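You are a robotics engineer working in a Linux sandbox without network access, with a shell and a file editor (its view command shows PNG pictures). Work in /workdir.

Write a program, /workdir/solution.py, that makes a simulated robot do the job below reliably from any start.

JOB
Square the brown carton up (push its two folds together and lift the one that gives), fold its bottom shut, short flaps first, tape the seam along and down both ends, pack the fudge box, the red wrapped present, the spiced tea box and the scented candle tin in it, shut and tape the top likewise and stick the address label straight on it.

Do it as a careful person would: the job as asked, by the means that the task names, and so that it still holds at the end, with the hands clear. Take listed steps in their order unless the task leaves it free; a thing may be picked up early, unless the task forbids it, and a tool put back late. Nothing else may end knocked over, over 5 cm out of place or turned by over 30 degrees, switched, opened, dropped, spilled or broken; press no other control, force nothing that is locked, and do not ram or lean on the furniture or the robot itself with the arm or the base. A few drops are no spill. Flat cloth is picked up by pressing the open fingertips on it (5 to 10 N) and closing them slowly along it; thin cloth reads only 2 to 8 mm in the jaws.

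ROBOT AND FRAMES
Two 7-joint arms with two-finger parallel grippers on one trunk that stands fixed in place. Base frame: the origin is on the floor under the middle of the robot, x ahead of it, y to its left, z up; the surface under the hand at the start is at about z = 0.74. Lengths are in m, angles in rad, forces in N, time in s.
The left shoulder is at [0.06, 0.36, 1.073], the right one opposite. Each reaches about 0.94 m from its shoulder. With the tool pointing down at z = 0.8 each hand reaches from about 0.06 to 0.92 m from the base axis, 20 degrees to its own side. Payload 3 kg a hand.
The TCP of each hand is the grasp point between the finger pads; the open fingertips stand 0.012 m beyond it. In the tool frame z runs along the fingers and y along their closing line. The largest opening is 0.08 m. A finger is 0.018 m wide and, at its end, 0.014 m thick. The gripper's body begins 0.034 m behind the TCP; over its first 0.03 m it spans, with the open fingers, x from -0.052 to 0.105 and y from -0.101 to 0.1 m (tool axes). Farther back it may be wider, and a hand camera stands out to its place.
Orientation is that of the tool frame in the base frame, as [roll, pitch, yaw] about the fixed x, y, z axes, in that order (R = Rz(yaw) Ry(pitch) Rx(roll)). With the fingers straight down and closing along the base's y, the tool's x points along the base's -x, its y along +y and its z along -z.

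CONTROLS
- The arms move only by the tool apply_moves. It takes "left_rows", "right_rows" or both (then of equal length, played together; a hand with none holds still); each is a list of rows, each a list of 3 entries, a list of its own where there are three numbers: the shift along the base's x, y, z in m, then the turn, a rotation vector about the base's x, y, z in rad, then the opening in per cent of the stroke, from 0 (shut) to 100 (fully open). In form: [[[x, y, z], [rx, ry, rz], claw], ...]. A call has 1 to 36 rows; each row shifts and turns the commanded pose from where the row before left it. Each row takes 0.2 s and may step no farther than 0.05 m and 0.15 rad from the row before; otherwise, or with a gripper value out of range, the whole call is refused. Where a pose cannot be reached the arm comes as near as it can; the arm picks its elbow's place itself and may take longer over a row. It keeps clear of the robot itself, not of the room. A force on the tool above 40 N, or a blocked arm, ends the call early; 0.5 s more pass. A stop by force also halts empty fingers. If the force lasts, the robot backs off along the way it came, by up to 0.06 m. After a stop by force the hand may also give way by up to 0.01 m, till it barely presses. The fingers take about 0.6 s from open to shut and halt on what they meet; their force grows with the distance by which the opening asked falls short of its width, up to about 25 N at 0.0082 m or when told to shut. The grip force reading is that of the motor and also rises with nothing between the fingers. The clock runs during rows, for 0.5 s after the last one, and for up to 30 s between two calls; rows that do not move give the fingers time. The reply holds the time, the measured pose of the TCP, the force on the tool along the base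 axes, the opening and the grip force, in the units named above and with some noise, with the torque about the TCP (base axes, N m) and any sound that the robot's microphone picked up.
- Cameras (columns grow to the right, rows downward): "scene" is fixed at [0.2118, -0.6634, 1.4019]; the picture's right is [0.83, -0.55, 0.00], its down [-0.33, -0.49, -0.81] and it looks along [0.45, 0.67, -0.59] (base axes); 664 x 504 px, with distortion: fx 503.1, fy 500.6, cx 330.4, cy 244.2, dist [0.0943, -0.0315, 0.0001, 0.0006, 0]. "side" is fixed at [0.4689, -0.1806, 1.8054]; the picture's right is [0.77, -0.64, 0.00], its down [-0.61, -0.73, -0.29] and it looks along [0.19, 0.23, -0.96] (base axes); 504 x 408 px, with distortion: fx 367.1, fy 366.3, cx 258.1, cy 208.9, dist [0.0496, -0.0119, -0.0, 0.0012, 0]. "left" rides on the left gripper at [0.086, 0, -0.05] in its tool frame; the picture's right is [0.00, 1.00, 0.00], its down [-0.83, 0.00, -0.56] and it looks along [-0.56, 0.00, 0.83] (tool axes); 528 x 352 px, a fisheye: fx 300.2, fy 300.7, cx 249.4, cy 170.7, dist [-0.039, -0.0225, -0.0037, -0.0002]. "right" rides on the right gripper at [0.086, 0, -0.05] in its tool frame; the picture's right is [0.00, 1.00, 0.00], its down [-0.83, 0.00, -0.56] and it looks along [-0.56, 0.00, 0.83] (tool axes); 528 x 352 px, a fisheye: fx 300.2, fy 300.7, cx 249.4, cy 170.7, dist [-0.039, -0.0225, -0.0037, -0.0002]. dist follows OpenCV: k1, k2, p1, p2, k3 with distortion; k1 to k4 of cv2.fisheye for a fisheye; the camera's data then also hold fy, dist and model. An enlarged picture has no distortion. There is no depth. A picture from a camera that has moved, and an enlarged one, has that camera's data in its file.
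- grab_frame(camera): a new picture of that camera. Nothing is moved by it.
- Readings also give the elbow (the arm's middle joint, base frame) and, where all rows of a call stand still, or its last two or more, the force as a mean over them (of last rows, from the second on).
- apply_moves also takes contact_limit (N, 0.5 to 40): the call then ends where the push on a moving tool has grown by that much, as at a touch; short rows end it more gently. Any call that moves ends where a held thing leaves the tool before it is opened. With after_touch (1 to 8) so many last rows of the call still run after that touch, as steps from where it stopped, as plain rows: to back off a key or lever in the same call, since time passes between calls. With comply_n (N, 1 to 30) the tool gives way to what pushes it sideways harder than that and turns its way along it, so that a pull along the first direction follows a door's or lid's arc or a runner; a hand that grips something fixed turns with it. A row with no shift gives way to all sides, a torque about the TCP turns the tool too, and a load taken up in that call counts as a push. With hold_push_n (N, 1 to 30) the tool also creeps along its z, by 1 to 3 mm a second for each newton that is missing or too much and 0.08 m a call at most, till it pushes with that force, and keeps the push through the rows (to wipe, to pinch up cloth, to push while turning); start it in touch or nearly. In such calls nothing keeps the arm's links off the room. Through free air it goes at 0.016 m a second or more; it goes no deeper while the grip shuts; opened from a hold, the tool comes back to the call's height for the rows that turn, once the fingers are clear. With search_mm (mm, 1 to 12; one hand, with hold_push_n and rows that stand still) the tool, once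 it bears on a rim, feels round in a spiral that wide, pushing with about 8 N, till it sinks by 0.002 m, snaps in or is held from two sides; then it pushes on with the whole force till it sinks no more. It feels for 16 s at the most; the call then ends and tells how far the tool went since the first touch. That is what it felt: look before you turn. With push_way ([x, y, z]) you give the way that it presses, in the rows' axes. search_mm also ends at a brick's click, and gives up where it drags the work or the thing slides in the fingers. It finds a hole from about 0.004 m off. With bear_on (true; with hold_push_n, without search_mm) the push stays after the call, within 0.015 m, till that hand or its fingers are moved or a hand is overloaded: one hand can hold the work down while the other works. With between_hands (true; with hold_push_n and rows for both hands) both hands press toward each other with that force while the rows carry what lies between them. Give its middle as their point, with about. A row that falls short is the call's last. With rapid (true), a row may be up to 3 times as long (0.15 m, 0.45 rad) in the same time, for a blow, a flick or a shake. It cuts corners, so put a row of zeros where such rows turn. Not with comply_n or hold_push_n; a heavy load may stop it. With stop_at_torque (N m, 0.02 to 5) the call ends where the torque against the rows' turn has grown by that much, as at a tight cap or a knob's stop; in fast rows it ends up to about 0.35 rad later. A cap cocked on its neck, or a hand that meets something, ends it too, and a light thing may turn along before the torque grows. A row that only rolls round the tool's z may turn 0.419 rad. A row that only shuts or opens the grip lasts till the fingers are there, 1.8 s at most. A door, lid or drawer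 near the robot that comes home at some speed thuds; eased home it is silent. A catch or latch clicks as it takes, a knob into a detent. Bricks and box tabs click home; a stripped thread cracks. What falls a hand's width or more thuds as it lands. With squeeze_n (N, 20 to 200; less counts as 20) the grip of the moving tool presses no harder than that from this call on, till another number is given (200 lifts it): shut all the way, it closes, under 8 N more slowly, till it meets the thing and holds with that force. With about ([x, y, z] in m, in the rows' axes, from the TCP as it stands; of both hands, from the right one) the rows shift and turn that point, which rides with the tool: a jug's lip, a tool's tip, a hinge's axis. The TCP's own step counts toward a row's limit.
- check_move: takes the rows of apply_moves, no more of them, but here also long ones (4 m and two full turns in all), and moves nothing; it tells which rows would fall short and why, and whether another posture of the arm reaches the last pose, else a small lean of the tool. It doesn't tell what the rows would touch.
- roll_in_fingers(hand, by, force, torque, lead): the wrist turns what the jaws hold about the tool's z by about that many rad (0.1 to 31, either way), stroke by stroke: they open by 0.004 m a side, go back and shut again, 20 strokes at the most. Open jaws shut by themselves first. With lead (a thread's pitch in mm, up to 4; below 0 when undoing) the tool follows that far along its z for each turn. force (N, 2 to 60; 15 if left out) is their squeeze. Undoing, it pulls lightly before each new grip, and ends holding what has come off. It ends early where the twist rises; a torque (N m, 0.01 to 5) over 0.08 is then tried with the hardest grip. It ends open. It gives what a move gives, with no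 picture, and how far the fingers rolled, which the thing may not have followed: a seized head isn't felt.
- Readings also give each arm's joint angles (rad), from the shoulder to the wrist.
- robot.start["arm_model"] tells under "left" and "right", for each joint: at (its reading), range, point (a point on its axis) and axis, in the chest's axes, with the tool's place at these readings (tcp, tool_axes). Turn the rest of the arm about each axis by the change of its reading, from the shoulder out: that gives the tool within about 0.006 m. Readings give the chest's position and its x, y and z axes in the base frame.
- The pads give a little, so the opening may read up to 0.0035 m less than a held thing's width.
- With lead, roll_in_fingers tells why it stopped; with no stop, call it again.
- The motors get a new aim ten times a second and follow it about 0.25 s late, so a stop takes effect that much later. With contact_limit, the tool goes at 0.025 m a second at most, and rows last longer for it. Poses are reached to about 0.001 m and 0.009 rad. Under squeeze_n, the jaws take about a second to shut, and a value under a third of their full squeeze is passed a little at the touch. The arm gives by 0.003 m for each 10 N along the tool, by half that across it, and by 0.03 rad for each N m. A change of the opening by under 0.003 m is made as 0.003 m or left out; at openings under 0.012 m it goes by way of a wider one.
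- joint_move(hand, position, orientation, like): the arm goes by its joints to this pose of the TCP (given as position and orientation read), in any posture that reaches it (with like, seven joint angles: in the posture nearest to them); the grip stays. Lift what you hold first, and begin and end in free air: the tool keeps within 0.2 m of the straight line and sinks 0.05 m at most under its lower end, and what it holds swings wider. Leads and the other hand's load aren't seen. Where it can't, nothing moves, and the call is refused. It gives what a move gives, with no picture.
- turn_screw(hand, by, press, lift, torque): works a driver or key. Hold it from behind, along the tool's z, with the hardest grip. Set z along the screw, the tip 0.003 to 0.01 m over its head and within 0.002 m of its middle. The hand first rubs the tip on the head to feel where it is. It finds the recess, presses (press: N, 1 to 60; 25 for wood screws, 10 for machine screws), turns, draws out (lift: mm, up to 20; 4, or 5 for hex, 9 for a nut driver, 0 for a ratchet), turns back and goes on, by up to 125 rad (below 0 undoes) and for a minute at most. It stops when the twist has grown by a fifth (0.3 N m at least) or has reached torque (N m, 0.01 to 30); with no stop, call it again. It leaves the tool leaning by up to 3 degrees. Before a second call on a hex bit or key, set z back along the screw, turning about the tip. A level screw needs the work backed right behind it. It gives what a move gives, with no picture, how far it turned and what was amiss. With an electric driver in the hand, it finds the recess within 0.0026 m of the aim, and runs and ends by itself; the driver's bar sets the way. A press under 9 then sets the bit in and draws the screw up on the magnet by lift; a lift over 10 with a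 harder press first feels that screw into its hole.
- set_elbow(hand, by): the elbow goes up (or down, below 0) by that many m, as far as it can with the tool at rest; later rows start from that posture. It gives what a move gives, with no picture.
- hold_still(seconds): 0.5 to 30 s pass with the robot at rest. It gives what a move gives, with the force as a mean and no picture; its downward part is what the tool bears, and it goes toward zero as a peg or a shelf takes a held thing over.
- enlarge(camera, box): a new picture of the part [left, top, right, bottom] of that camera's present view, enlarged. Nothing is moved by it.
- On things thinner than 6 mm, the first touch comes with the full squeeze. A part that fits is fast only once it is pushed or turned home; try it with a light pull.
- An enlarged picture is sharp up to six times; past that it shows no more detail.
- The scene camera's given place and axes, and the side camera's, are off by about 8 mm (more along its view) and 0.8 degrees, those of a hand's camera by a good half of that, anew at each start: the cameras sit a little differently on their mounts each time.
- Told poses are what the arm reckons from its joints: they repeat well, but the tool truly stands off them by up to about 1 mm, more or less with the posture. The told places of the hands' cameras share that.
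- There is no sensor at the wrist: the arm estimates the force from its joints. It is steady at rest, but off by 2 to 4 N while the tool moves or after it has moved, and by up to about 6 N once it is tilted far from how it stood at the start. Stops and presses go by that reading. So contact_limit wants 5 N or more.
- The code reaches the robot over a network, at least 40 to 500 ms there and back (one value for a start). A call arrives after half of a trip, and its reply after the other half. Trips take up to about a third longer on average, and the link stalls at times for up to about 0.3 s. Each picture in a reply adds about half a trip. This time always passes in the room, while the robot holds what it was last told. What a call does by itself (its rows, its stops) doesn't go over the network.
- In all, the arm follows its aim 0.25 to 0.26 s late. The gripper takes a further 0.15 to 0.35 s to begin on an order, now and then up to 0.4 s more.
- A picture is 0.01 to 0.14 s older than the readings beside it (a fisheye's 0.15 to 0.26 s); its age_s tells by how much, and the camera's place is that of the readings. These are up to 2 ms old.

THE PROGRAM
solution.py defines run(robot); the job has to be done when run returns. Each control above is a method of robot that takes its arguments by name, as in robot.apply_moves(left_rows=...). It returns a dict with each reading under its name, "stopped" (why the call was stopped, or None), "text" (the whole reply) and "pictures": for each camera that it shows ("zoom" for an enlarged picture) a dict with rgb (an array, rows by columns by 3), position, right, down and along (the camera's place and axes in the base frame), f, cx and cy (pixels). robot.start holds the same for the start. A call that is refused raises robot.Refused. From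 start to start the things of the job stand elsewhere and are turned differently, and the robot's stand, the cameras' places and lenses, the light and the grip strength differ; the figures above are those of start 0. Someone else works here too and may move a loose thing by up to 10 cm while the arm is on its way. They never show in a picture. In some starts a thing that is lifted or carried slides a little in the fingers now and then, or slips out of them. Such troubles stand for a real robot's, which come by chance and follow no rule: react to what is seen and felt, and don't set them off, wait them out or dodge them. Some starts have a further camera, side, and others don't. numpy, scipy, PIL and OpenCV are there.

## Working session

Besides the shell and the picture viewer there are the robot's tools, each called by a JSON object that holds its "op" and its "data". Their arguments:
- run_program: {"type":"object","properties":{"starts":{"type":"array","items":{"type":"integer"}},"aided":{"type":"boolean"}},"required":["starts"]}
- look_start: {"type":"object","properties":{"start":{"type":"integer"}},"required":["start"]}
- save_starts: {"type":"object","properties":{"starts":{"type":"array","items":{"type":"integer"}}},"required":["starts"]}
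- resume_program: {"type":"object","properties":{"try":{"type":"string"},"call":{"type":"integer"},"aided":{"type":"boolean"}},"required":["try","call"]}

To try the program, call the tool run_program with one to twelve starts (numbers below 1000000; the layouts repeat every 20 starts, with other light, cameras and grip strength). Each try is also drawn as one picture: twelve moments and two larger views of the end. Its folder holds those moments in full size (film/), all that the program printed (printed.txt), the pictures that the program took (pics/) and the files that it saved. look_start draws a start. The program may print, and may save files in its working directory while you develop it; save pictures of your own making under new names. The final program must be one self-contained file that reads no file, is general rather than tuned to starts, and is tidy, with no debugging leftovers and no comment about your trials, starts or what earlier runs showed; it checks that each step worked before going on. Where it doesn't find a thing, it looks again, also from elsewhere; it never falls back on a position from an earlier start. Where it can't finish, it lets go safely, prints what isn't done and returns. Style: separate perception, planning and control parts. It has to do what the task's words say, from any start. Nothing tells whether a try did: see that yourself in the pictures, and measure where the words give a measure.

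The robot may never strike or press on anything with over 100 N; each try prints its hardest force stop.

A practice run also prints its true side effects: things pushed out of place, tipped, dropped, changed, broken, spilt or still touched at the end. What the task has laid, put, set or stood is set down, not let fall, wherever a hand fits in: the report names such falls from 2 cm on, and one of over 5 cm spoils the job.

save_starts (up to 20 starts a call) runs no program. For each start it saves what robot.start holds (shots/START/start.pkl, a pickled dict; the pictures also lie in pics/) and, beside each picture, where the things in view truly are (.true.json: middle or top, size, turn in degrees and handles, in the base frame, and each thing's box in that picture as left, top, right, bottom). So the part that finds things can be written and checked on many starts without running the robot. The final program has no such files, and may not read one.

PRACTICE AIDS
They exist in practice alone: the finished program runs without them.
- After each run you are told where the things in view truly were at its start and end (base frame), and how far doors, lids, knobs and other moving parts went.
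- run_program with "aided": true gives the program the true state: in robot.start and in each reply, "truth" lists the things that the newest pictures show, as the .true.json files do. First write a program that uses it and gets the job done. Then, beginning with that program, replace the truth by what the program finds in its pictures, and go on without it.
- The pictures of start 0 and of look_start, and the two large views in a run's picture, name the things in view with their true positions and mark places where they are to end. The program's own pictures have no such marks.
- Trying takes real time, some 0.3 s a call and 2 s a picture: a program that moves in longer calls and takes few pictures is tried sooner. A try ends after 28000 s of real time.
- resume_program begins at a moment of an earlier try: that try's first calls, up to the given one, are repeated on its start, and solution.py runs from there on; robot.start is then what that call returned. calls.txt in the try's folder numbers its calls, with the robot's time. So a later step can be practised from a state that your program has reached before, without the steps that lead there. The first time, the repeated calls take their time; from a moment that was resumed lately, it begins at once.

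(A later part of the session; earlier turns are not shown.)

```bash
cd /workdir && wc -l src/*.py && cat src/10_base.py src/20_percept.py src/21_fit.py
```

```text
  139 src/10_base.py
  117 src/20_percept.py
  234 src/21_fit.py
  100 src/22_eyes.py
  262 src/30_plan.py
  154 src/40_control.py
  419 src/50_job.py
   78 src/90_dev.py
 1503 total
"""Sets up a flat carton, tapes its bottom, packs it, tapes its top and labels it.

Parts: geometry and dimensions, perception (pictures to poses), planning (poses to
hand paths), control (paths to robot calls) and the job, which checks every step.
Lengths are in metres and angles in degrees unless they are named otherwise.
"""
from collections import namedtuple

import cv2
import numpy as np
from scipy import ndimage
from scipy.optimize import least_squares
from scipy.spatial.transform import Rotation

# ======================================================================== geometry

X, Y, Z = np.eye(3)
HANDS = ('left', 'right')
SIDE = {'left': 1, 'right': -1}

Pose = namedtuple('Pose', 'p R grip', defaults=(None, None, None))


def unit(v):
    v = np.asarray(v, float)
    return v / np.linalg.norm(v)


def sin(deg):
    return np.sin(np.radians(deg))


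def cos(deg):
    return np.cos(np.radians(deg))


def heading(deg):
    return np.array([cos(deg), sin(deg), 0.0])


def wrap(angle, period=360, about=0):
    return (angle - about + period / 2) % period - period / 2 + about


def rot(axis, deg):
    return Rotation.from_rotvec(unit(axis) * np.radians(deg)).as_matrix()


def rotvec(R):
    return Rotation.from_matrix(R).as_rotvec()


def tool_axes(fingers, camera_side):
    """The tool frame with its z along `fingers` and its x towards `camera_side`."""
    z = unit(fingers)
    x = unit(camera_side - np.dot(camera_side, z) * z)
    return np.column_stack([x, np.cross(z, x), z])


def shifted(pose, by):
    return pose._replace(p=pose.p + by)


DOWN = tool_axes(-Z, -X)

# ====================================================================== dimensions

TABLE = 0.74
TABLE_MIDDLE, TABLE_REACH = np.array([0.66, 0, TABLE]), (0.23, 0.56)
TIP = 0.012                                # fingertips beyond the TCP
STROKE = 0.08
CAMERA_AT = np.array([0.086, 0, -0.05])    # hand camera in the tool frame

HALF_LONG, HALF_SHORT = 0.1118, 0.0768     # carton middle to the middle of its walls
WALL, FLAP, BOARD = 0.101, 0.075, 0.0035
SHORT_DROP = 0.004                         # the short flaps hinge lower than the long ones
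RIM_ON_FLAPS = TABLE + FLAP + WALL + 0.0005
RIM_ON_BOTTOM = TABLE + WALL + 0.0015

UPRIGHT, SPREAD, CREASED, SHUT = 0, -63, 63, 90    # the angles at which flaps rest
FLAPS = ('near', 'far', 'left', 'right')
FLAT_SIZE = (0.251, 0.372)

FLAT, GUN, LABEL = 'flat carton', 'tape gun', 'address label'

GUN_HEIGHT = 0.769                         # mid-plane of the lying tape gun
GUN_GRIP = np.array([-0.041, -0.017, 0])   # in the gun's frame
GUN_ROLLER = np.array([0.141, -0.050, 0])
HANDLE_WIDTH = 0.022

LABEL_SIZE = (0.114, 0.076)
LABEL_HEIGHT = 0.815
MAT_TOP = TABLE + 0.006

Item = namedtuple('Item', 'name length width height round')
FUDGE = Item('fudge box', 0.075, 0.044, 0.030, False)
PRESENT = Item('red wrapped present', 0.070, 0.046, 0.034, False)
TEA = Item('spiced tea box', 0.066, 0.046, 0.038, False)
CANDLE = Item('scented candle tin', 0.052, 0.052, 0.037, True)
ITEMS = (FUDGE, PRESENT, TEA, CANDLE)


class Place:
    """A point with a level heading: u points along the heading and v to its left."""

    def __init__(self, p, yaw):
        self.p, self.yaw = np.asarray(p, float), float(yaw)
        self.u, self.v = heading(yaw), heading(yaw + 90)

    def at(self, along=0.0, across=0.0, up=0.0):
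        return self.p + along * self.u + across * self.v + up * Z

    def local(self, point):
        d = np.asarray(point) - self.p
        return np.stack([d @ self.u, d @ self.v, d @ Z], -1)


class Carton(Place):
    """A standing carton: p is the middle of its upper rim and u runs along the seam.

    The upper flaps are 'near', 'far' (short) and 'left', 'right' (long). A flap's angle
    is 0 upright, 90 shut and below 0 when it is spread outwards."""

    def __init__(self, p, yaw, shear=0.0, flaps=None):
        super().__init__(p, yaw)
        self.shear, self.flaps = shear, dict(flaps or dict.fromkeys(FLAPS, UPRIGHT))

    def hinge(self, flap):
        """The middle of a flap's hinge and the level direction into the carton."""
        side, ahead = HALF_SHORT * heading(self.yaw + 90 + self.shear), heading(self.yaw + self.shear)
        return {'left': (self.p + side, -self.v),
                'right': (self.p - side, self.v),
                'near': (self.at(-HALF_LONG, 0, -SHORT_DROP), ahead),
                'far': (self.at(HALF_LONG, 0, -SHORT_DROP), -ahead)}[flap]

    def squared(self, share=1.0):
        """The same carton with that share of its shear taken out."""
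        return Carton(self.p, self.yaw + 0.3 * share * self.shear, (1 - share) * self.shear, self.flaps)

# ====================================================================== perception

CLEAR_ROWS = 256    # below this row a hand camera sees its own fingers
CLEAR_EDGE = 0.04   # change of log colour per pixel


class View:
    """A picture of a hand camera. `mount` is how that camera sits off its told place."""

    def __init__(self, hand, picture, mount=np.zeros(6), white=np.zeros(3)):
        self.hand, self.picture, self.rgb = hand, picture, np.asarray(picture['rgb'], np.uint8)
        self.told_R = Rotation.from_matrix(np.column_stack([picture[k] for k in ('right', 'down', 'along')])).as_matrix()
        self.told_p = np.array(picture['position'], float)
        self.p, self.R = self.placed(mount)
        self.focal = np.array([picture['f'], picture['fy']])
        self.middle = np.array([picture['cx'], picture['cy']])
        self.log = np.log(cv2.GaussianBlur(self.rgb.astype(np.float32), (0, 0), 0.8) + 12) - np.float32(white)
        self.colour = self.log @ np.float32([[1, 0, 0], [-1, 1, 1], [0, -1, 0]])    # red-green, green-blue, light
        gx, gy = (cv2.Sobel(self.colour, -1, *order) * np.float32([1.5, 1.5, 1]) / 8 for order in ((1, 0), (0, 1)))
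        # an edge's squared contrast, as a vector at twice the angle of its normal
        self.edges = np.dstack([(gx * gx - gy * gy).sum(-1), (2 * gx * gy).sum(-1)])
        clipped = self.edges / (np.linalg.norm(self.edges, axis=-1, keepdims=True) + CLEAR_EDGE ** 2)
        self.wide_edges = cv2.GaussianBlur(clipped, (0, 0), 1.8)

    def placed(self, mount):
        return self.told_p + self.told_R @ mount[:3], self.told_R @ Rotation.from_rotvec(mount[3:]).as_matrix()

    def _bend(self, angle):
        k, square = self.picture['dist'], angle * angle
        return 1 + square * (k[0] + square * (k[1] + square * (k[2] + square * k[3])))

    def project(self, points):
        c = (points - self.p) @ self.R
        r = np.hypot(c[..., 0], c[..., 1]) + 1e-9
        angle = np.minimum(np.arctan2(r, c[..., 2]), 1.4)
        return self.middle + self.focal * c[..., :2] * (angle * self._bend(angle) / r)[..., None]

    def sights(self, pixels):
        """Unit rays in the camera's own axes."""
        flat = (pixels - self.middle) / self.focal
        angle = r = np.linalg.norm(flat, axis=-1, keepdims=True) + 1e-9
        for _ in range(8):
            angle = r / self._bend(angle)
        return np.concatenate([flat * np.sin(angle) / r, np.cos(angle)], -1)

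    def shows(self, pixels, rows=CLEAR_ROWS):
        x, y = pixels[..., 0], pixels[..., 1]
        return (x > 3) & (x < self.rgb.shape[1] - 4) & (y > 3) & (y < rows) & (np.hypot(x - 255, y - 171) < 285)

    def trace(self, points, directions):
        """Where points on edges appear, and the edges' normals there."""
        pixels = self.project(points)
        along = self.project(points + 0.001 * directions) - pixels
        return pixels, along[..., ::-1] * [1, -1] / (np.linalg.norm(along, axis=-1, keepdims=True) + 1e-9)

    def sample(self, image, pixels):
        grid = np.float32(pixels).reshape(-1, pixels.shape[-2] if pixels.ndim > 2 else 1, 2)
        values = cv2.remap(image, grid, None, cv2.INTER_LINEAR, borderMode=cv2.BORDER_REPLICATE)
        return values.reshape(pixels.shape[:-1] + image.shape[2:])


def keypoints(view):
    grey = cv2.createCLAHE(2.0, (4, 4)).apply(cv2.cvtColor(view.rgb, cv2.COLOR_RGB2GRAY))
    points, looks = cv2.SIFT_create(1500, contrastThreshold=0.02, enable_precise_upscale=True).detectAndCompute(grey, None)
    pixels = np.array([point.pt for point in points])
    keep = view.shows(pixels) & (np.array([point.size for point in points]) < 12)
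    return view.sights(pixels[keep]), np.sqrt(looks[keep] / looks[keep].sum(1, keepdims=True))


def ray_miss(place_a, sights_a, place_b, sights_b):
    """By what angle the rays of two cameras miss each other."""
    base = unit(place_b[0] - place_a[0])
    a, b = sights_a @ place_a[1].T, sights_b @ place_b[1].T
    across_a, across_b = np.cross(base, a), np.cross(base, b)
    return np.sum(across_a * b, -1) / np.sqrt(np.sum(across_a ** 2, -1) + np.sum(across_b ** 2, -1))


def find_mounts(views):
    """The cameras' offsets that make the rays to the same details meet in all pairs of views."""
    details, pairs = [keypoints(view) for view in views], []
    for j, (sights_j, looks_j) in enumerate(details):
        for i, (sights_i, looks_i) in enumerate(details[:j]):
            if np.linalg.norm(views[i].p - views[j].p) < 0.04:
                continue
            likeness = looks_i @ looks_j.T
            order = np.argsort(-likeness, axis=1)[:, :2]
            apart = np.sqrt(np.maximum(2 - 2 * np.take_along_axis(likeness, order, 1), 0))
            good = (apart[:, 0] < 0.75 * apart[:, 1]) & (likeness.argmax(0)[order[:, 0]] == np.arange(len(order)))
            a, b = sights_i[good], sights_j[order[good, 0]]
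            close = np.abs(ray_miss((views[i].p, views[i].R), a, (views[j].p, views[j].R), b)) < 0.05
            pairs.append((i, a[close], j, b[close]))
    spread = np.tile([0.004] * 3 + [0.005] * 3, 2)

    def mounts(x):
        return dict(zip(HANDS, (x * spread).reshape(2, 6)))

    def misfit(x, noise):
        places = [view.placed(mounts(x)[view.hand]) for view in views]
        miss = np.concatenate([ray_miss(places[i], a, places[j], b) for i, a, j, b in pairs]) / noise
        return np.concatenate([np.sign(miss) * np.sqrt(np.log1p(miss ** 2)), x])

    x = np.zeros(12)
    for noise in (0.01, 0.004, 0.0015):
        x = least_squares(misfit, x, args=(noise,), max_nfev=20).x
    return mounts(x)


def table_white(views):
    """The log colour of the grey table top, which serves as these views' white."""
    table = np.stack(np.meshgrid(np.arange(0.46, 0.87, 0.01), np.arange(-0.5, 0.5, 0.01), [TABLE]), -1).reshape(-1, 3)
    colours = []
    for view in views:
        pixels = view.project(table)
        colours.append(view.sample(view.log, pixels[view.shows(pixels)]))
    colours = np.concatenate(colours)
    tint, light = colours[:, 0] - colours[:, 2], colours[:, 1]
    return np.median(colours[(tint < np.median(tint)) & (light > np.percentile(light, 25))], axis=0)


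# A thing's shape in its own frame: edges (start, end) and faces (corner and two sides).
Shape = namedtuple('Shape', 'edges faces')
# A pose is (x, y, z, yaw, *joints); `shape` takes the joints and `coloured` is the thing's colour test.
Model = namedtuple('Model', 'shape coloured')
Sighting = namedtuple('Sighting', 'pose edges colour')


def merit(sighting):
    return sighting.edges * min(sighting.colour, 0.6)


def convincing(sighting):
    return sighting.edges > 0.69 and sighting.colour > 0.55


def placed(shape, pose):
    R = rot(Z, pose[3])
    faces = np.asarray(shape.faces, float) @ R.T
    faces[:, 0] += pose[:3]
    return Shape(np.asarray(shape.edges, float) @ R.T + pose[:3], faces)


def edge_points(shape, count):
    """Points along the edges, the edges' directions and the length that each point stands for."""
    start, span = shape.edges[:, 0], shape.edges[:, 1] - shape.edges[:, 0]
    length = np.linalg.norm(span, axis=-1)
    points = start[:, None] + ((np.arange(count) + 0.5) / count)[:, None] * span[:, None]
    return points.reshape(-1, 3), np.repeat(span / length[:, None], count, 0), np.repeat(length / count, count)


def colour_share(views, model, faces, shifts=np.zeros((1, 3))):
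    """For each shift, the share of the faces that shows the thing's colour."""
    spots = (np.array([(1, a, b) for a in (0.2, 0.5, 0.8) for b in (0.2, 0.5, 0.8)]) @ faces).reshape(-1, 3)
    coloured = shown = 0
    for view in views:
        pixels = view.project(spots + shifts[:, None])
        inside = view.shows(pixels)
        coloured += np.sum(inside & model.coloured(*view.sample(view.colour, pixels).transpose(2, 0, 1)), -1)
        shown += inside.sum(-1)
    return coloured / np.maximum(shown, 0.8 * len(spots))


def hidden(view, shape, points):
    corner, a, b = shape.faces.transpose(1, 0, 2)
    normal = np.cross(a, b)
    rays = points - view.p
    share = np.sum((corner - view.p) * normal, -1) / (rays @ normal.T + 1e-12)
    hit = view.p + share[..., None] * rays[:, None] - corner
    s, t = (np.sum(hit * side, -1) / np.sum(normal ** 2, -1) for side in (np.cross(b, normal), np.cross(normal, a)))
    before = (1 - share) * np.linalg.norm(rays, axis=-1, keepdims=True) > 0.003
    return np.any(before & (s > 0) & (s < 1) & (t > 0) & (t < 1), axis=1)


def along_normal(field, normals):
    x, y = normals[..., 0], normals[..., 1]
    return field[..., 0] * (x * x - y * y) + field[..., 1] * 2 * x * y


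def rough_scores(views, model, pose, shifts=np.zeros((1, 3))):
    """How well colours and blurred edges bear out the pose, for each of its shifts."""
    shape = placed(model.shape(*pose[4:]), pose)
    scores = colour_share(views, model, shape.faces[:1], shifts)
    likely = scores > max(0.3, 0.6 * scores.max())
    if not likely.any():
        return 0 * scores
    points, directions, lengths = edge_points(shape, max(2, 60 // len(shape.edges)))
    found = shown = 0
    for view in views:
        free = ~hidden(view, shape, points)
        pixels, normals = view.trace(points[free] + shifts[likely, None], directions[free])
        weights = view.shows(pixels) * lengths[free] / lengths[free].sum()
        found += np.sum(weights * np.maximum(along_normal(view.sample(view.wide_edges, pixels), normals), 0), -1)
        shown += weights.sum(-1)
    scores[likely] = found / (shown + 0.3) * np.minimum(colour_share(views, model, shape.faces, shifts[likely]), 0.7)
    return scores * likely


def edge_offsets(view, pixels, normals, reach):
    """How far off along its normal each point finds an edge, and how strong a one."""
    steps = np.arange(-3 * reach - 1, 3 * reach + 1.01, 0.5)
    field = view.sample(view.edges, pixels[:, None] + steps[:, None] * normals[:, None])
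    contrast = np.maximum(2 * along_normal(field, normals[:, None]) - np.linalg.norm(field, axis=-1), 0)
    peaks = contrast == ndimage.maximum_filter1d(contrast, 3)
    weights = peaks * contrast / (contrast + CLEAR_EDGE ** 2) * np.exp(-0.5 * (steps / reach) ** 2)
    strength = weights.sum(1)
    return weights @ steps / (strength + 1e-9), strength


def refine(views, model, start, spread):
    """Pulls the model's edges onto those of the pictures; `spread` is how unsure `start` is."""
    pose, free = start.copy(), np.flatnonzero(spread)
    for reach in (4, 4, 3, 3, 2, 2, 2, 1.5, 1.5, 1.2, 1.2, 1.2):
        shape = placed(model.shape(*pose[4:]), pose)
        points, directions, lengths = edge_points(shape, 10)
        nudged = np.array([edge_points(placed(model.shape(*p[4:]), p), 10)[0] for p in pose + 0.01 * np.diag(spread)[free]])
        rows, sides, found, shown = [np.eye(len(free))], [(start - pose)[free] / spread[free]], 0, 0
        for view in views:
            pixels, normals = view.trace(points, directions)
            unhidden = ~hidden(view, shape, points)
            seen = view.shows(pixels) & unhidden
            if seen.any():
                offsets, strength = edge_offsets(view, pixels[seen], normals[seen], reach)
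                slopes = np.sum((view.project(nudged[:, seen]) - pixels[seen]) * normals[seen], -1).T / 0.01
                weights = np.sqrt(strength / (strength + 0.15) * lengths[seen] / lengths.mean()) / (1 + reach)
                rows.append(slopes * weights[:, None])
                sides.append(offsets * weights)
                shares = lengths[seen] / lengths[unhidden].sum()
                found, shown = found + (strength > 0.2) @ shares, shown + shares.sum()
        pose[free] += spread[free] * np.linalg.lstsq(np.vstack(rows), np.concatenate(sides), rcond=None)[0]
    return Sighting(pose, found / max(shown, 0.85), colour_share(views, model, shape.faces)[0])


def locate(views, model, guess, spread, reach, swing):
    """The best fit within `reach` (in x and y) and `swing` of the guess."""
    guess, spread = np.array(guess, float), np.array(spread, float)
    shape = model.shape(*guess[4:])
    size = np.linalg.norm(np.array(shape.edges)[..., :2], axis=-1).max()
    step = max(0.018 * min(view.p[2] - guess[2] + 0.02 for view in views), size / 24)
    xs, ys, yaws = (np.arange(-(half // by), half // by + 1) * by
                    for half, by in zip((*np.broadcast_to(reach, 2), swing), (step, step, np.degrees(step / size))))
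    shifts = np.stack(np.meshgrid(xs, ys, [0.0]), -1).reshape(-1, 3)
    # only places near the thing's colour are tried
    middle = np.array([1, 0.5, 0.5]) @ shape.faces[0]
    speck = np.array([level_face(guess[:3] + middle[2] * Z, 0.02, 0.02)])
    coloured = colour_share(views, model, speck, shifts).reshape(len(ys), len(xs)) > 0.3
    near = ndimage.maximum_filter(coloured, 2 * int(np.hypot(*middle[:2]) / step) + 3).ravel()
    sightings = [Sighting(guess, 0, 0)]
    if not near.any():
        return sightings[0]
    poses = guess + np.outer(yaws, np.arange(len(guess)) == 3)
    scores = np.zeros((len(poses), len(shifts)))
    scores[:, near] = [rough_scores(views, model, pose, shifts[near]) for pose in poses]
    tops = ndimage.maximum_filter(scores.reshape(len(yaws), len(ys), len(xs)), 3).reshape(scores.shape)
    for i, j in sorted(np.argwhere((scores == tops) & (scores > 0)), key=lambda peak: -scores[tuple(peak)])[:6]:
        pose = poses[i].copy()
        pose[:3] += shifts[j]
        sightings.append(refine(views, model, pose, spread))
    return max(sightings, key=merit)


def rescan(views, model, sighting, spread, joints, values):
    """Tries each of these joints at all values, in case it is not where it was expected."""
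    for k in joints:
        tries = [np.where(np.arange(len(spread)) == k, value, sighting.pose) for value in values]
        best = max(tries, key=lambda pose: rough_scores(views, model, pose)[0])
        if abs(best[k] - sighting.pose[k]) > 6:
            sighting = max(sighting, refine(views, model, best, np.array(spread)), key=merit)
    return sighting


# -------------------------------------------------------------- shapes and colours

def outline(corner, a, b):
    ring = [corner, corner + a, corner + a + b, corner + b]
    return list(zip(ring, ring[1:] + ring[:1]))


def level_face(middle, length, width):
    return np.array(middle) - length / 2 * X - width / 2 * Y, length * X, width * Y


def circle(middle, radius):
    ring = [np.array(middle) + 1.011 * radius * heading(a) for a in range(0, 360, 20)]
    return list(zip(ring, ring[1:] + ring[:1]))


def sheet_shape(length, width):
    face = level_face((0, 0, 0), length, width)
    return Shape(outline(*face), [face])


def box_shape(length, width, height, shear=0):
    """A box that hangs from the middle of its top."""
    a, b = length * X, width * heading(90 + shear)
    top = (-(a + b) / 2, a, b)
    sides = [(start, end - start, -height * Z) for start, end in outline(*top)]
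    return Shape([edge for side in sides for edge in outline(*side)[:3]], [top] + sides)


def tin_shape(width):
    return Shape(circle((0, 0, 0), width / 2) + circle((0, 0, -0.001), width / 2 - 0.004),
                 [level_face((0, 0, 0), 0.9 * width, 0.9 * width)])


def label_shape():
    """The label's outline, its blue bar and the paper between bar and barcode."""
    paper, bar = level_face((0, 0, 0), *np.add(LABEL_SIZE, 0.002)), level_face((0.0465, 0, 0), 0.014, 0.07)
    return Shape(outline(*paper) + outline(*bar)[1::2], [level_face((0.005, 0, 0), 0.08, 0.08)])


def gun_shape():
    """The upper face of the handle, and the rims of the roll and of its hub."""
    handle, hub = level_face((-0.087, -0.0184, 0.013), 0.13, 0.0185), (0.0367, 0.010, 0.024)
    return Shape(outline(*handle) + circle(hub, 0.0539) + circle(hub, 0.0373), [level_face(hub, 0.06, 0.06), handle])


def carton_shape(height, shear, *angles):
    """The walls, which reach `height` below the rim, and the upper flaps."""
    carton, across = Carton((0, 0, 0), 0, shear), HALF_SHORT * heading(90 + shear)
    edges, faces = [], []
    for name, span, angle in zip(FLAPS, (-across, across, -HALF_LONG * X, HALF_LONG * X), angles):
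        hinge, inward = carton.hinge(name)
        wall = (hinge * [1, 1, 0] - span, 2 * span, -height * Z)
        span = span - 0.004 * unit(span)
        flap = (hinge - span, 2 * span, FLAP * (sin(angle) * inward + cos(angle) * Z))
        edges += outline(*wall)[1:3] + outline(*flap)
        faces += [flap, wall]
    return Shape(edges, faces)


def is_card(red, yellow, light):
    return (red > 0.12) & (red < 0.48) & (yellow > 0.17) & (yellow < 0.9)


def is_red(red, yellow, light):
    return (red > 0.2) & (red > 2 * yellow)


def is_green(red, yellow, light):
    return (red < -0.08) & (yellow > 0.04)


def is_blue(red, yellow, light):
    return (red < 0.02) & (yellow < -0.1)


def is_cream(red, yellow, light):
    return (red > -0.04) & (red < 0.17) & (yellow > 0.06) & (yellow < 0.24) & (light > -0.7)


def is_white(red, yellow, light):
    return (abs(red + 0.05) < 0.1) & (abs(yellow + 0.05) < 0.1) & (light > 0.1)
```

```bash
cd /workdir && cat src/22_eyes.py src/30_plan.py
```

```text
ITEM_COLOURS = {FUDGE.name: is_cream, PRESENT.name: is_red, TEA.name: is_green, CANDLE.name: is_blue}
# How a thing is searched for: its model, the height of its frame, how unsure that is and its range of yaw.
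Target = namedtuple('Target', 'model level depth swing')


def target_of(thing):
    if thing == FLAT:
        return Target(Model(lambda: sheet_shape(*FLAT_SIZE), is_card), TABLE + 2 * BOARD, 0.002, 90)
    if thing == GUN:
        return Target(Model(gun_shape, is_red), GUN_HEIGHT, 0.001, 180)
    if thing == LABEL:
        return Target(Model(label_shape, is_white), LABEL_HEIGHT, 0.002, 75)
    shape = tin_shape(thing.width) if thing.round else box_shape(thing.length, thing.width, thing.height)
    return Target(Model(lambda: shape, ITEM_COLOURS[thing.name]), MAT_TOP - 0.002 + thing.height, 0.002,
                  0 if thing.round else 90)


class Eyes:
    """Takes pictures with the hand cameras and turns them into places."""

    def __init__(self, arms):
        self.arms = arms
        self.mounts, self.whites = dict.fromkeys(HANDS, np.zeros(6)), dict.fromkeys(HANDS, np.zeros(3))

    def view(self, hand, picture=None):
        return View(hand, picture or self.arms.picture(hand), self.mounts[hand], self.whites[hand])

    def calibrate(self, views):
        """Learns each camera's mount and white from these views and returns them corrected."""
        self.mounts = find_mounts(views)
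        for hand in HANDS:
            self.whites[hand] = table_white([self.view(hand, view.picture) for view in views if view.hand == hand])
        return [self.view(view.hand, view.picture) for view in views]

    def find(self, views, thing, near=None, reach=0.14, swing=None, level=None):
        """The thing's place or None; without `near` the whole table is searched."""
        target = target_of(thing)
        middle, reach = (near.p, reach) if near else (TABLE_MIDDLE, TABLE_REACH)
        yaw, swing = (near.yaw, min(swing, target.swing)) if swing else (0, target.swing)
        sighting = locate(views, target.model, (*middle[:2], level or target.level, yaw),
                          (0.01, 0.01, target.depth, min(5, swing)), reach, swing)
        if not convincing(sighting):
            return None
        x, y, z, yaw = sighting.pose
        if isinstance(thing, Item):
            return Place((x, y, np.clip(z, TABLE + thing.height, MAT_TOP + thing.height)), yaw)
        return Place((x, y, TABLE if thing == FLAT else level or target.level), yaw)

    def carton(self, views, near, held=False):
        """The standing carton or None; `near` is how it is expected to be."""
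        height = near.p[2] - TABLE
        flapped = Model(lambda *joints: carton_shape(height, *joints), is_card)
        boxed = Model(lambda shear: box_shape(2 * HALF_LONG + 0.002, 2 * HALF_SHORT + 0.002, height, shear), is_card)
        angles = [near.flaps[name] for name in FLAPS]
        guess = (*near.p, near.yaw, near.shear, *angles)
        spread = (0.01, 0.01, 0.002, 5, 5, *[3 if held else 10] * 4)
        for reach, swing in ((0.03, 15), (0.13, 90)):
            best = locate(views, flapped, guess, spread, reach, swing)
            if not held:
                best = rescan(views, flapped, best, spread, (7, 8, 5, 6), range(-90, 91, 4))
            if not held and min(angles) > 80:
                box = locate(views, boxed, guess[:5], spread[:5], reach, swing)
                best = max(best, box._replace(pose=np.array([*box.pose, *[SHUT] * 4])), key=merit)
            if convincing(best):
                return Carton((*best.pose[:2], near.p[2]), *best.pose[3:5], zip(FLAPS, best.pose[5:]))
        return None

    @staticmethod
    def bare_parts(views, carton):
        """Where the tape, which is more orange than the card beside it, is missing."""
        def taped_share(line, views):
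            taped = np.zeros(len(line), bool)
            for view in views:
                pixels = view.project(np.array(line) + np.outer([0, -0.048, 0.048], carton.v)[:, None])
                orange = view.sample(view.colour, pixels)[..., :2].sum(-1)
                taped |= view.shows(pixels).all(0) & (orange[0] - orange[1:].mean(0) > 0.14)
            return taped.mean()

        parts = {'seam': taped_share([carton.at(along, 0, BOARD / 2) for along in np.linspace(-0.1, 0.1, 15)], views)}
        for name, end in (('near end', -1), ('far end', 1)):
            line = [carton.at(end * (HALF_LONG + BOARD / 2), 0, -down) for down in np.linspace(0.01, 0.034, 5)]
            parts[name] = taped_share(line, [view for view in views if end * carton.local(view.p)[0] > HALF_LONG + 0.05])
        return [name for name, share in parts.items() if share < 0.75]

    @staticmethod
    def is_inside(views, item, carton):
        """Whether a patch of the item's colour shows within the carton's walls."""
        step = 0.004
        along, across = np.meshgrid(np.arange(-0.104, 0.105, step), np.arange(-0.068, 0.069, step))
        points = carton.p * [1, 1, 0] + np.outer(along, carton.u) + np.outer(across, carton.v) + (TABLE + 0.04) * Z
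        shape = placed(carton_shape(carton.p[2] - TABLE, carton.shear, *(carton.flaps[name] for name in FLAPS)),
                       np.array([*carton.p, carton.yaw]))
        for view in views:
            pixels = view.project(points)
            coloured = ITEM_COLOURS[item.name](*view.sample(view.colour, pixels).T)
            if np.sum(coloured & view.shows(pixels) & ~hidden(view, shape, points)) * step ** 2 > 0.0006:
                return True
        return False

# ======================================================================== planning

FLAT_PLACE = Place((0.57, -0.105, TABLE), 0)    # clear of the mat and the tape gun
BOTTOM_PLACE = Place((0.60, -0.09, TABLE), -14.5)  # where both arms reach all of the standing carton
TOP_PLACE = Place((0.582, -0.09, TABLE), -10.5)
TRAVEL_HEIGHT = 1.08


def look_pose(target, distance, bearing, tilt=26):
    """A hand whose camera sees `target` above the fingers, looking along `bearing`."""
    sight = sin(tilt) * heading(bearing) - cos(tilt) * Z
    R = rot(Z, bearing) @ rot(Y, 26 - tilt) @ DOWN
    return Pose(np.asarray(target) - distance * sight - R @ CAMERA_AT, R, 100)


def carton_looks(middle, distance=0.41):
    """Ways for both hands to look at the carton, the best first."""
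    return [{hand: look_pose(middle, distance + farther, -bearing * SIDE[hand], tilt) for hand in HANDS}
            for farther, bearing, tilt in ((0, 65, 31), (0.04, 40, 38))]


def thing_looks(thing, place):
    """Ways to look at a thing on the table, the best first."""
    if thing == FLAT:
        return carton_looks(place.p, 0.48)
    hand, distance, tilt = {GUN: ('right', 0.34, 20), LABEL: ('left', 0.24, 26)}.get(thing, ('left', 0.33, 26))
    return [{hand: look_pose(place.p, distance + farther, -bearing * SIDE[hand], tilt)}
            for farther, bearing in ((0, 0), (0.04, 45), (0.06, -30))]


def table_looks():
    """Views of the whole table from differently turned hands."""
    targets = {hand: TABLE_MIDDLE + [0.03, -0.07 + 0.29 * SIDE[hand], 0.04] for hand in HANDS}
    sides = [{hand: look_pose(targets[hand], distance, bearing - 10 * SIDE[hand], tilt) for hand in HANDS}
             for bearing, tilt, distance in ((0, 48, 0.40), (50, 26, 0.36), (10, 8, 0.36), (-20, 22, 0.42), (-55, 30, 0.35))]
    return sides + carton_looks(TABLE_MIDDLE - 0.1 * Y, 0.48)[:1]


def tape_looks(carton):
    """Each hand looks at one end wall."""
    return {'left': look_pose(carton.at(-0.11, 0, -0.03), 0.27, -50, 55),
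            'right': look_pose(carton.at(0.11, 0, -0.03), 0.27, 115, 50)}


def held_looks(carton):
    """Ways for the right hand to look at the carton while the left one holds it shut."""
    return [look_pose(carton.at(0.02, 0, -0.04), 0.38, bearing, tilt) for bearing, tilt in ((112, 42), (85, 48))]


def park_pose(hand):
    return Pose(np.array([0.5, -0.04 + 0.36 * SIDE[hand], TRAVEL_HEIGHT]), rot(Z, -45 * SIDE[hand]) @ DOWN)


def drag_poses(flat, lift=0.0):
    """Both hands' fingertips pressed on the flat carton, whose folds run along u."""
    return {hand: Pose(flat.at(0, 0.01 + 0.11 * SIDE[hand], 0.0192 + lift),
                       tool_axes(-Z, SIDE[hand] * flat.v), 70) for hand in HANDS}


# opening angle, rise of the left fold, squeeze, lean of the left and of the right hand
SQUARING = ((0, 0, .012, -10, 2), (1, 1, .012, -10, 2), (2, 2, .012, -10, 2), (4, 4, .012, -10, 2),
            (8, 8, .012, -10, 2), (15, 12, .008, -5, 2), (25, 15, .003, 0, 5), (40, 16, 0, 10, 10),
            (60, 24, 0, 20, 20), (75, 30, 0, 35, 30), (90, 34, 0, 45, 35))
OVERBEND = 0.0425   # each hand's way past square, from where the folds spring back to square
FOLD_HOLD = 0.012    # the folds are held this far from their middle, towards the bottom flaps


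def fold_poses(flat, opened, rise, squeeze, left_lean, right_lean):
    """The fingers' sides against the two folds while the carton rocks on the crease between them."""
    crease = flat.at(-FOLD_HOLD, -0.035)
    fall = opened - rise
    contact = {'left': crease + (0.22 * cos(rise) + 0.001 - squeeze) * flat.v + (0.0055 + 0.22 * sin(rise)) * Z,
               'right': crease - (0.15 * cos(fall) - squeeze) * flat.v + (0.005 + 0.15 * sin(fall)) * Z}
    poses = {}
    for hand, lean, depth in (('left', left_lean, 0.006), ('right', right_lean, 0.0045)):
        R = rot(flat.u, -SIDE[hand] * lean) @ tool_axes(-Z, SIDE[hand] * flat.v)
        poses[hand] = Pose(contact[hand] - R @ [-0.009, 0, TIP - depth], R, 48)
    return poses


def upending(flat):
    """Hand poses that lift the opened carton and stand it on its top flaps, and its middle then."""
    held = fold_poses(flat, *SQUARING[-1])
    axis = flat.at(-FOLD_HOLD, -0.006, 0.129)
    standing = TABLE + FLAP + WALL / 2 + FOLD_HOLD - axis[2]
    path = []
    for turn, rise in ((0, 0.045), (30, 0.055), (60, 0.05), (90, 0.035), (90, standing)):
        Q = rot(flat.v, turn)
        path.append({hand: Pose(axis + Q @ (pose.p - axis) + rise * Z - 0.008 * SIDE[hand] * flat.v, Q @ pose.R)
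                     for hand, pose in held.items()})
    return path, axis


def flap_pinch(carton):
    return Pose(carton.hinge('left')[0] + 0.062 * Z, tool_axes(-Z, -carton.u), 45)


def flap_touch(carton, flap, angle, outside, lean, along=0.0, gap=0.0, grip=70, splay=0.0, overlap=0.018):
    """Fingers that lean outwards and touch a flap near its edge, from outside or from inside.

    `splay` leans the hand to its left as well, away from the other arm."""
    hinge, inward = carton.hinge(flap)
    side = 1 if outside else -1
    reach = sin(angle) * inward + cos(angle) * Z
    face = sin(angle) * Z - cos(angle) * inward
    shaft = cos(lean) * Z - sin(lean) * inward
    out = -cos(lean) * inward - sin(lean) * Z
    if side * (angle + lean) < 0:
        tip = hinge + FLAP * reach + side * (0.0108 + gap) * out - overlap * shaft
    else:
        tip = hinge + (FLAP - overlap) * reach + side * (0.0108 + gap) * face
    return Pose(tip + 0.004 * shaft + along * carton.u, rot(out, splay) @ tool_axes(-shaft, out), grip)


def angles_between(start, end, step=12):
    return np.linspace(start, end, int(abs(end - start) / step) + 2)


def flap_sweep(carton, flap, start, end, outside, lean, **options):
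    return [flap_touch(carton, flap, a, outside, lean, **options) for a in angles_between(start, end)]


def short_flap_push(carton, flap, angle, gap=0.0):
    lean, splay = np.interp(angle, [-10, 50], [4, 22]), np.interp(angle, [-50, -10], [10, 0])
    overlap = np.interp(angle, [-50, -10, 10, 60], [0.018, 0.009, 0.009, 0.018])
    return flap_touch(carton, flap, angle, True, lean, gap=gap, splay=splay, overlap=overlap)


def crease_press(carton, flap, angle):
    """Fingertips that press a short flap past shut, so that it springs back less."""
    hinge, inward = carton.hinge(flap)
    depth = 0.024
    corner = hinge + (depth + 0.002) / np.tan(np.radians(angle - 90)) * inward - depth * Z
    R = tool_axes(-cos(16) * Z + sin(16) * inward, -inward)
    return Pose(corner - R @ [0.009, 0, TIP], R, 70)


def short_flap_hold(carton):
    """The gripper's body lies across both short flaps, leaving room for the right flap."""
    return Pose(carton.at(0, 0.036, -0.040), tool_axes(-Z, carton.v), 0)


HOLD_AT = -0.082    # where along the seam the left hand holds the long flaps down


def left_flap_push(carton, angle, gap=0.0):
    """Shut fingers behind the left flap, turned so that they can open across the seam afterwards."""
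    hinge, inward = carton.hinge('left')
    lean = np.interp(angle, [-60, 20], [22, 0])
    reach = sin(angle) * inward + cos(angle) * Z
    face = sin(angle) * Z - cos(angle) * inward
    shaft = cos(lean) * Z - sin(lean) * inward
    out = -cos(lean) * inward - sin(lean) * Z
    if angle < -lean:
        tip = hinge + FLAP * reach + (0.016 + gap) * out - 0.016 * shaft
    else:
        tip = hinge + (FLAP - 0.018) * reach + 0.0058 * face + 0.010 * out
    return Pose(tip + 0.008 * shaft + HOLD_AT * carton.u, tool_axes(-shaft, -carton.u), 0)


def seam_hold(carton, lift, grip, lean=28):
    """A fingertip on each long flap, with the hand leaning out over the near end."""
    R = rot(carton.v, -lean) @ tool_axes(-Z, -carton.u)
    return Pose(carton.at(HOLD_AT - 0.009, 0, BOARD / 2 + lift) - R @ [0.009, 0, TIP], R, grip)


def top_hold(carton, along, across, lean, lift):
    """Fingertips on the shut flaps, with the hand leaning out of the tape gun's way."""
    shaft = cos(lean) * Z + sin(lean) * carton.v
    return Pose(carton.at(along, across, 0.002 + lift) + TIP * shaft, tool_axes(-shaft, carton.v), 60)


# The gun is too nose-heavy for the pads alone, so the hand leans till the handle's end lies under it.
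GUN_HOLD = rot(Y, -17.5) @ DOWN


def gun_grasp(gun):
    return Pose(gun.at(*GUN_GRIP), rot(Z, gun.yaw) @ GUN_HOLD, 55)


def gun_pose(carton, along, up, pitch, wind=0.0, across=0.0):
    """The hand that holds the gun's roller at a point of the seam's plane, nose down by `pitch`.

    The jaws give like a spring about their axis; `wind` turns the hand on, to press with that spring."""
    axes = rot(Z, carton.yaw) @ rot(Y, pitch) @ rot(X, 90)
    return Pose(carton.at(along, across, up) + axes @ (GUN_GRIP - GUN_ROLLER), rot(carton.v, wind) @ axes @ GUN_HOLD)


def gun_path(carton, marks, step):
    path = []
    for a, b in zip(np.array(marks[:-1]), np.array(marks[1:])):
        n = int(np.ceil(max(np.hypot(*(b - a)[:2]) / step, abs(b[2] - a[2]) / 4, abs(b[3] - a[3]) / 1.5, 1)))
        path += [gun_pose(carton, *(a + (b - a) * k / n)) for k in range(1, n + 1)]
    return path


# the roller's way as (along the seam, above the rim, pitch of the gun, wind)
TAPE_READY = (0.142, -0.040, 86, 0)
TAPE_START = [TAPE_READY, (0.122, -0.040, 86, 0), (0.122, -0.040, 86, 8)]
TAPE_UP = [TAPE_START[-1], (0.122, -0.015, 84, 8), (0.121, -0.002, 72, 3), (0.119, 0.007, 64, 1),
           (0.113, 0.011, 62, 0), (0.075, 0.011, 62, 0)]
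TAPE_ALONG = [TAPE_UP[-1], (-0.095, 0.011, 62, 0)]
TAPE_OVER = [TAPE_ALONG[-1], (-0.136, 0.011, 62, 0), (-0.136, 0.004, 45, 0), (-0.132, -0.003, 19, 0),
             (-0.121, -0.003, 19, 0)]
TAPE_DOWN = [TAPE_OVER[-1], (-0.119, -0.010, 19, 0), (-0.119, -0.060, 19, 0)]
TAPE_CUT = [TAPE_DOWN[-1], (-0.122, -0.060, 35, 0), (-0.1235, -0.060, 51, 0)]
TAPE_LEAVE = [TAPE_CUT[-1], (-0.145, -0.060, 58, 0), (-0.235, -0.050, 80, 0)]


def clamp_poses(carton, height, pitch, roll, gap):
    """Level hands whose fingertips face each other on the long walls, rolled about their common axis."""
    poses = {}
    for hand in HANDS:
        out = SIDE[hand] * carton.v
        R = rot(np.cross(out, Z), pitch) @ rot(carton.v, -roll) @ tool_axes(-out, Z)
        touch = np.array([*carton.p[:2], height]) + (HALF_SHORT + BOARD / 2 + gap) * out
        poses[hand] = Pose(touch + (0.004 + 0.005 * sin(pitch)) * out - 0.008 * R[:, 2], R, 80)
    return poses


# Where an item goes: the hand's place along and across the seam, its lean along the seam (to
# pass the short wall), its lean from the camera's side and how far off its middle the item is held.
Slot = namedtuple('Slot', 'along across lean tilt off_middle')
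SLOTS = {FUDGE.name: Slot(0.057, -0.004, 20, 9, 0), PRESENT.name: Slot(-0.057, -0.004, -20, 9, 0),
         TEA.name: Slot(0, -0.006, 0, 8, 0.018), CANDLE.name: Slot(0, 0.042, 0, 20, 0)}
GRASP_DEPTH = 0.001    # of the TCP below an item's top


def item_grasp(item, place):
    """`place` is the middle of the item's top; the camera looks along u."""
    slot = SLOTS[item.name]
    R = rot(place.v, slot.tilt) @ tool_axes(-Z, -place.u)
    return Pose(place.at(-slot.off_middle, 0, -GRASP_DEPTH), R, 100 * (item.width + 0.026) / STROKE)


def item_release(item, carton):
    slot = SLOTS[item.name]
    R = rot(carton.v, -slot.lean) @ rot(carton.u, slot.tilt) @ tool_axes(-Z, carton.v)
    hang = (item.height - GRASP_DEPTH) * cos(slot.lean) + item.width / 2 * abs(sin(slot.lean))
    height = max(TABLE + 0.009 + hang, 0.793 if slot.lean else 0)
    return Pose(np.array([*carton.at(slot.along, slot.across)[:2], height]), R)


LABEL_BITE = 0.010    # how far in from its end the label is pinched


def label_hand(place, along, up, pitch, grip=None):
    """Fingertips at a point over the label's middle line, closing across the label's face."""
    fingers = cos(pitch) * place.u - sin(pitch) * Z
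    return Pose(place.at(along, 0, up) - TIP * fingers, tool_axes(fingers, place.v), grip)


def label_press(place, along, lift, lean, grip):
    shaft = cos(lean) * Z + sin(lean) * place.u
    return Pose(place.at(along, 0, lift + 0.009 * abs(sin(lean))) + TIP * shaft,
                tool_axes(-shaft, place.u if lean > 0 else -place.u), grip)


def label_place(carton):
    return Place(carton.at(0, 0.035, BOARD / 2), carton.yaw)
```

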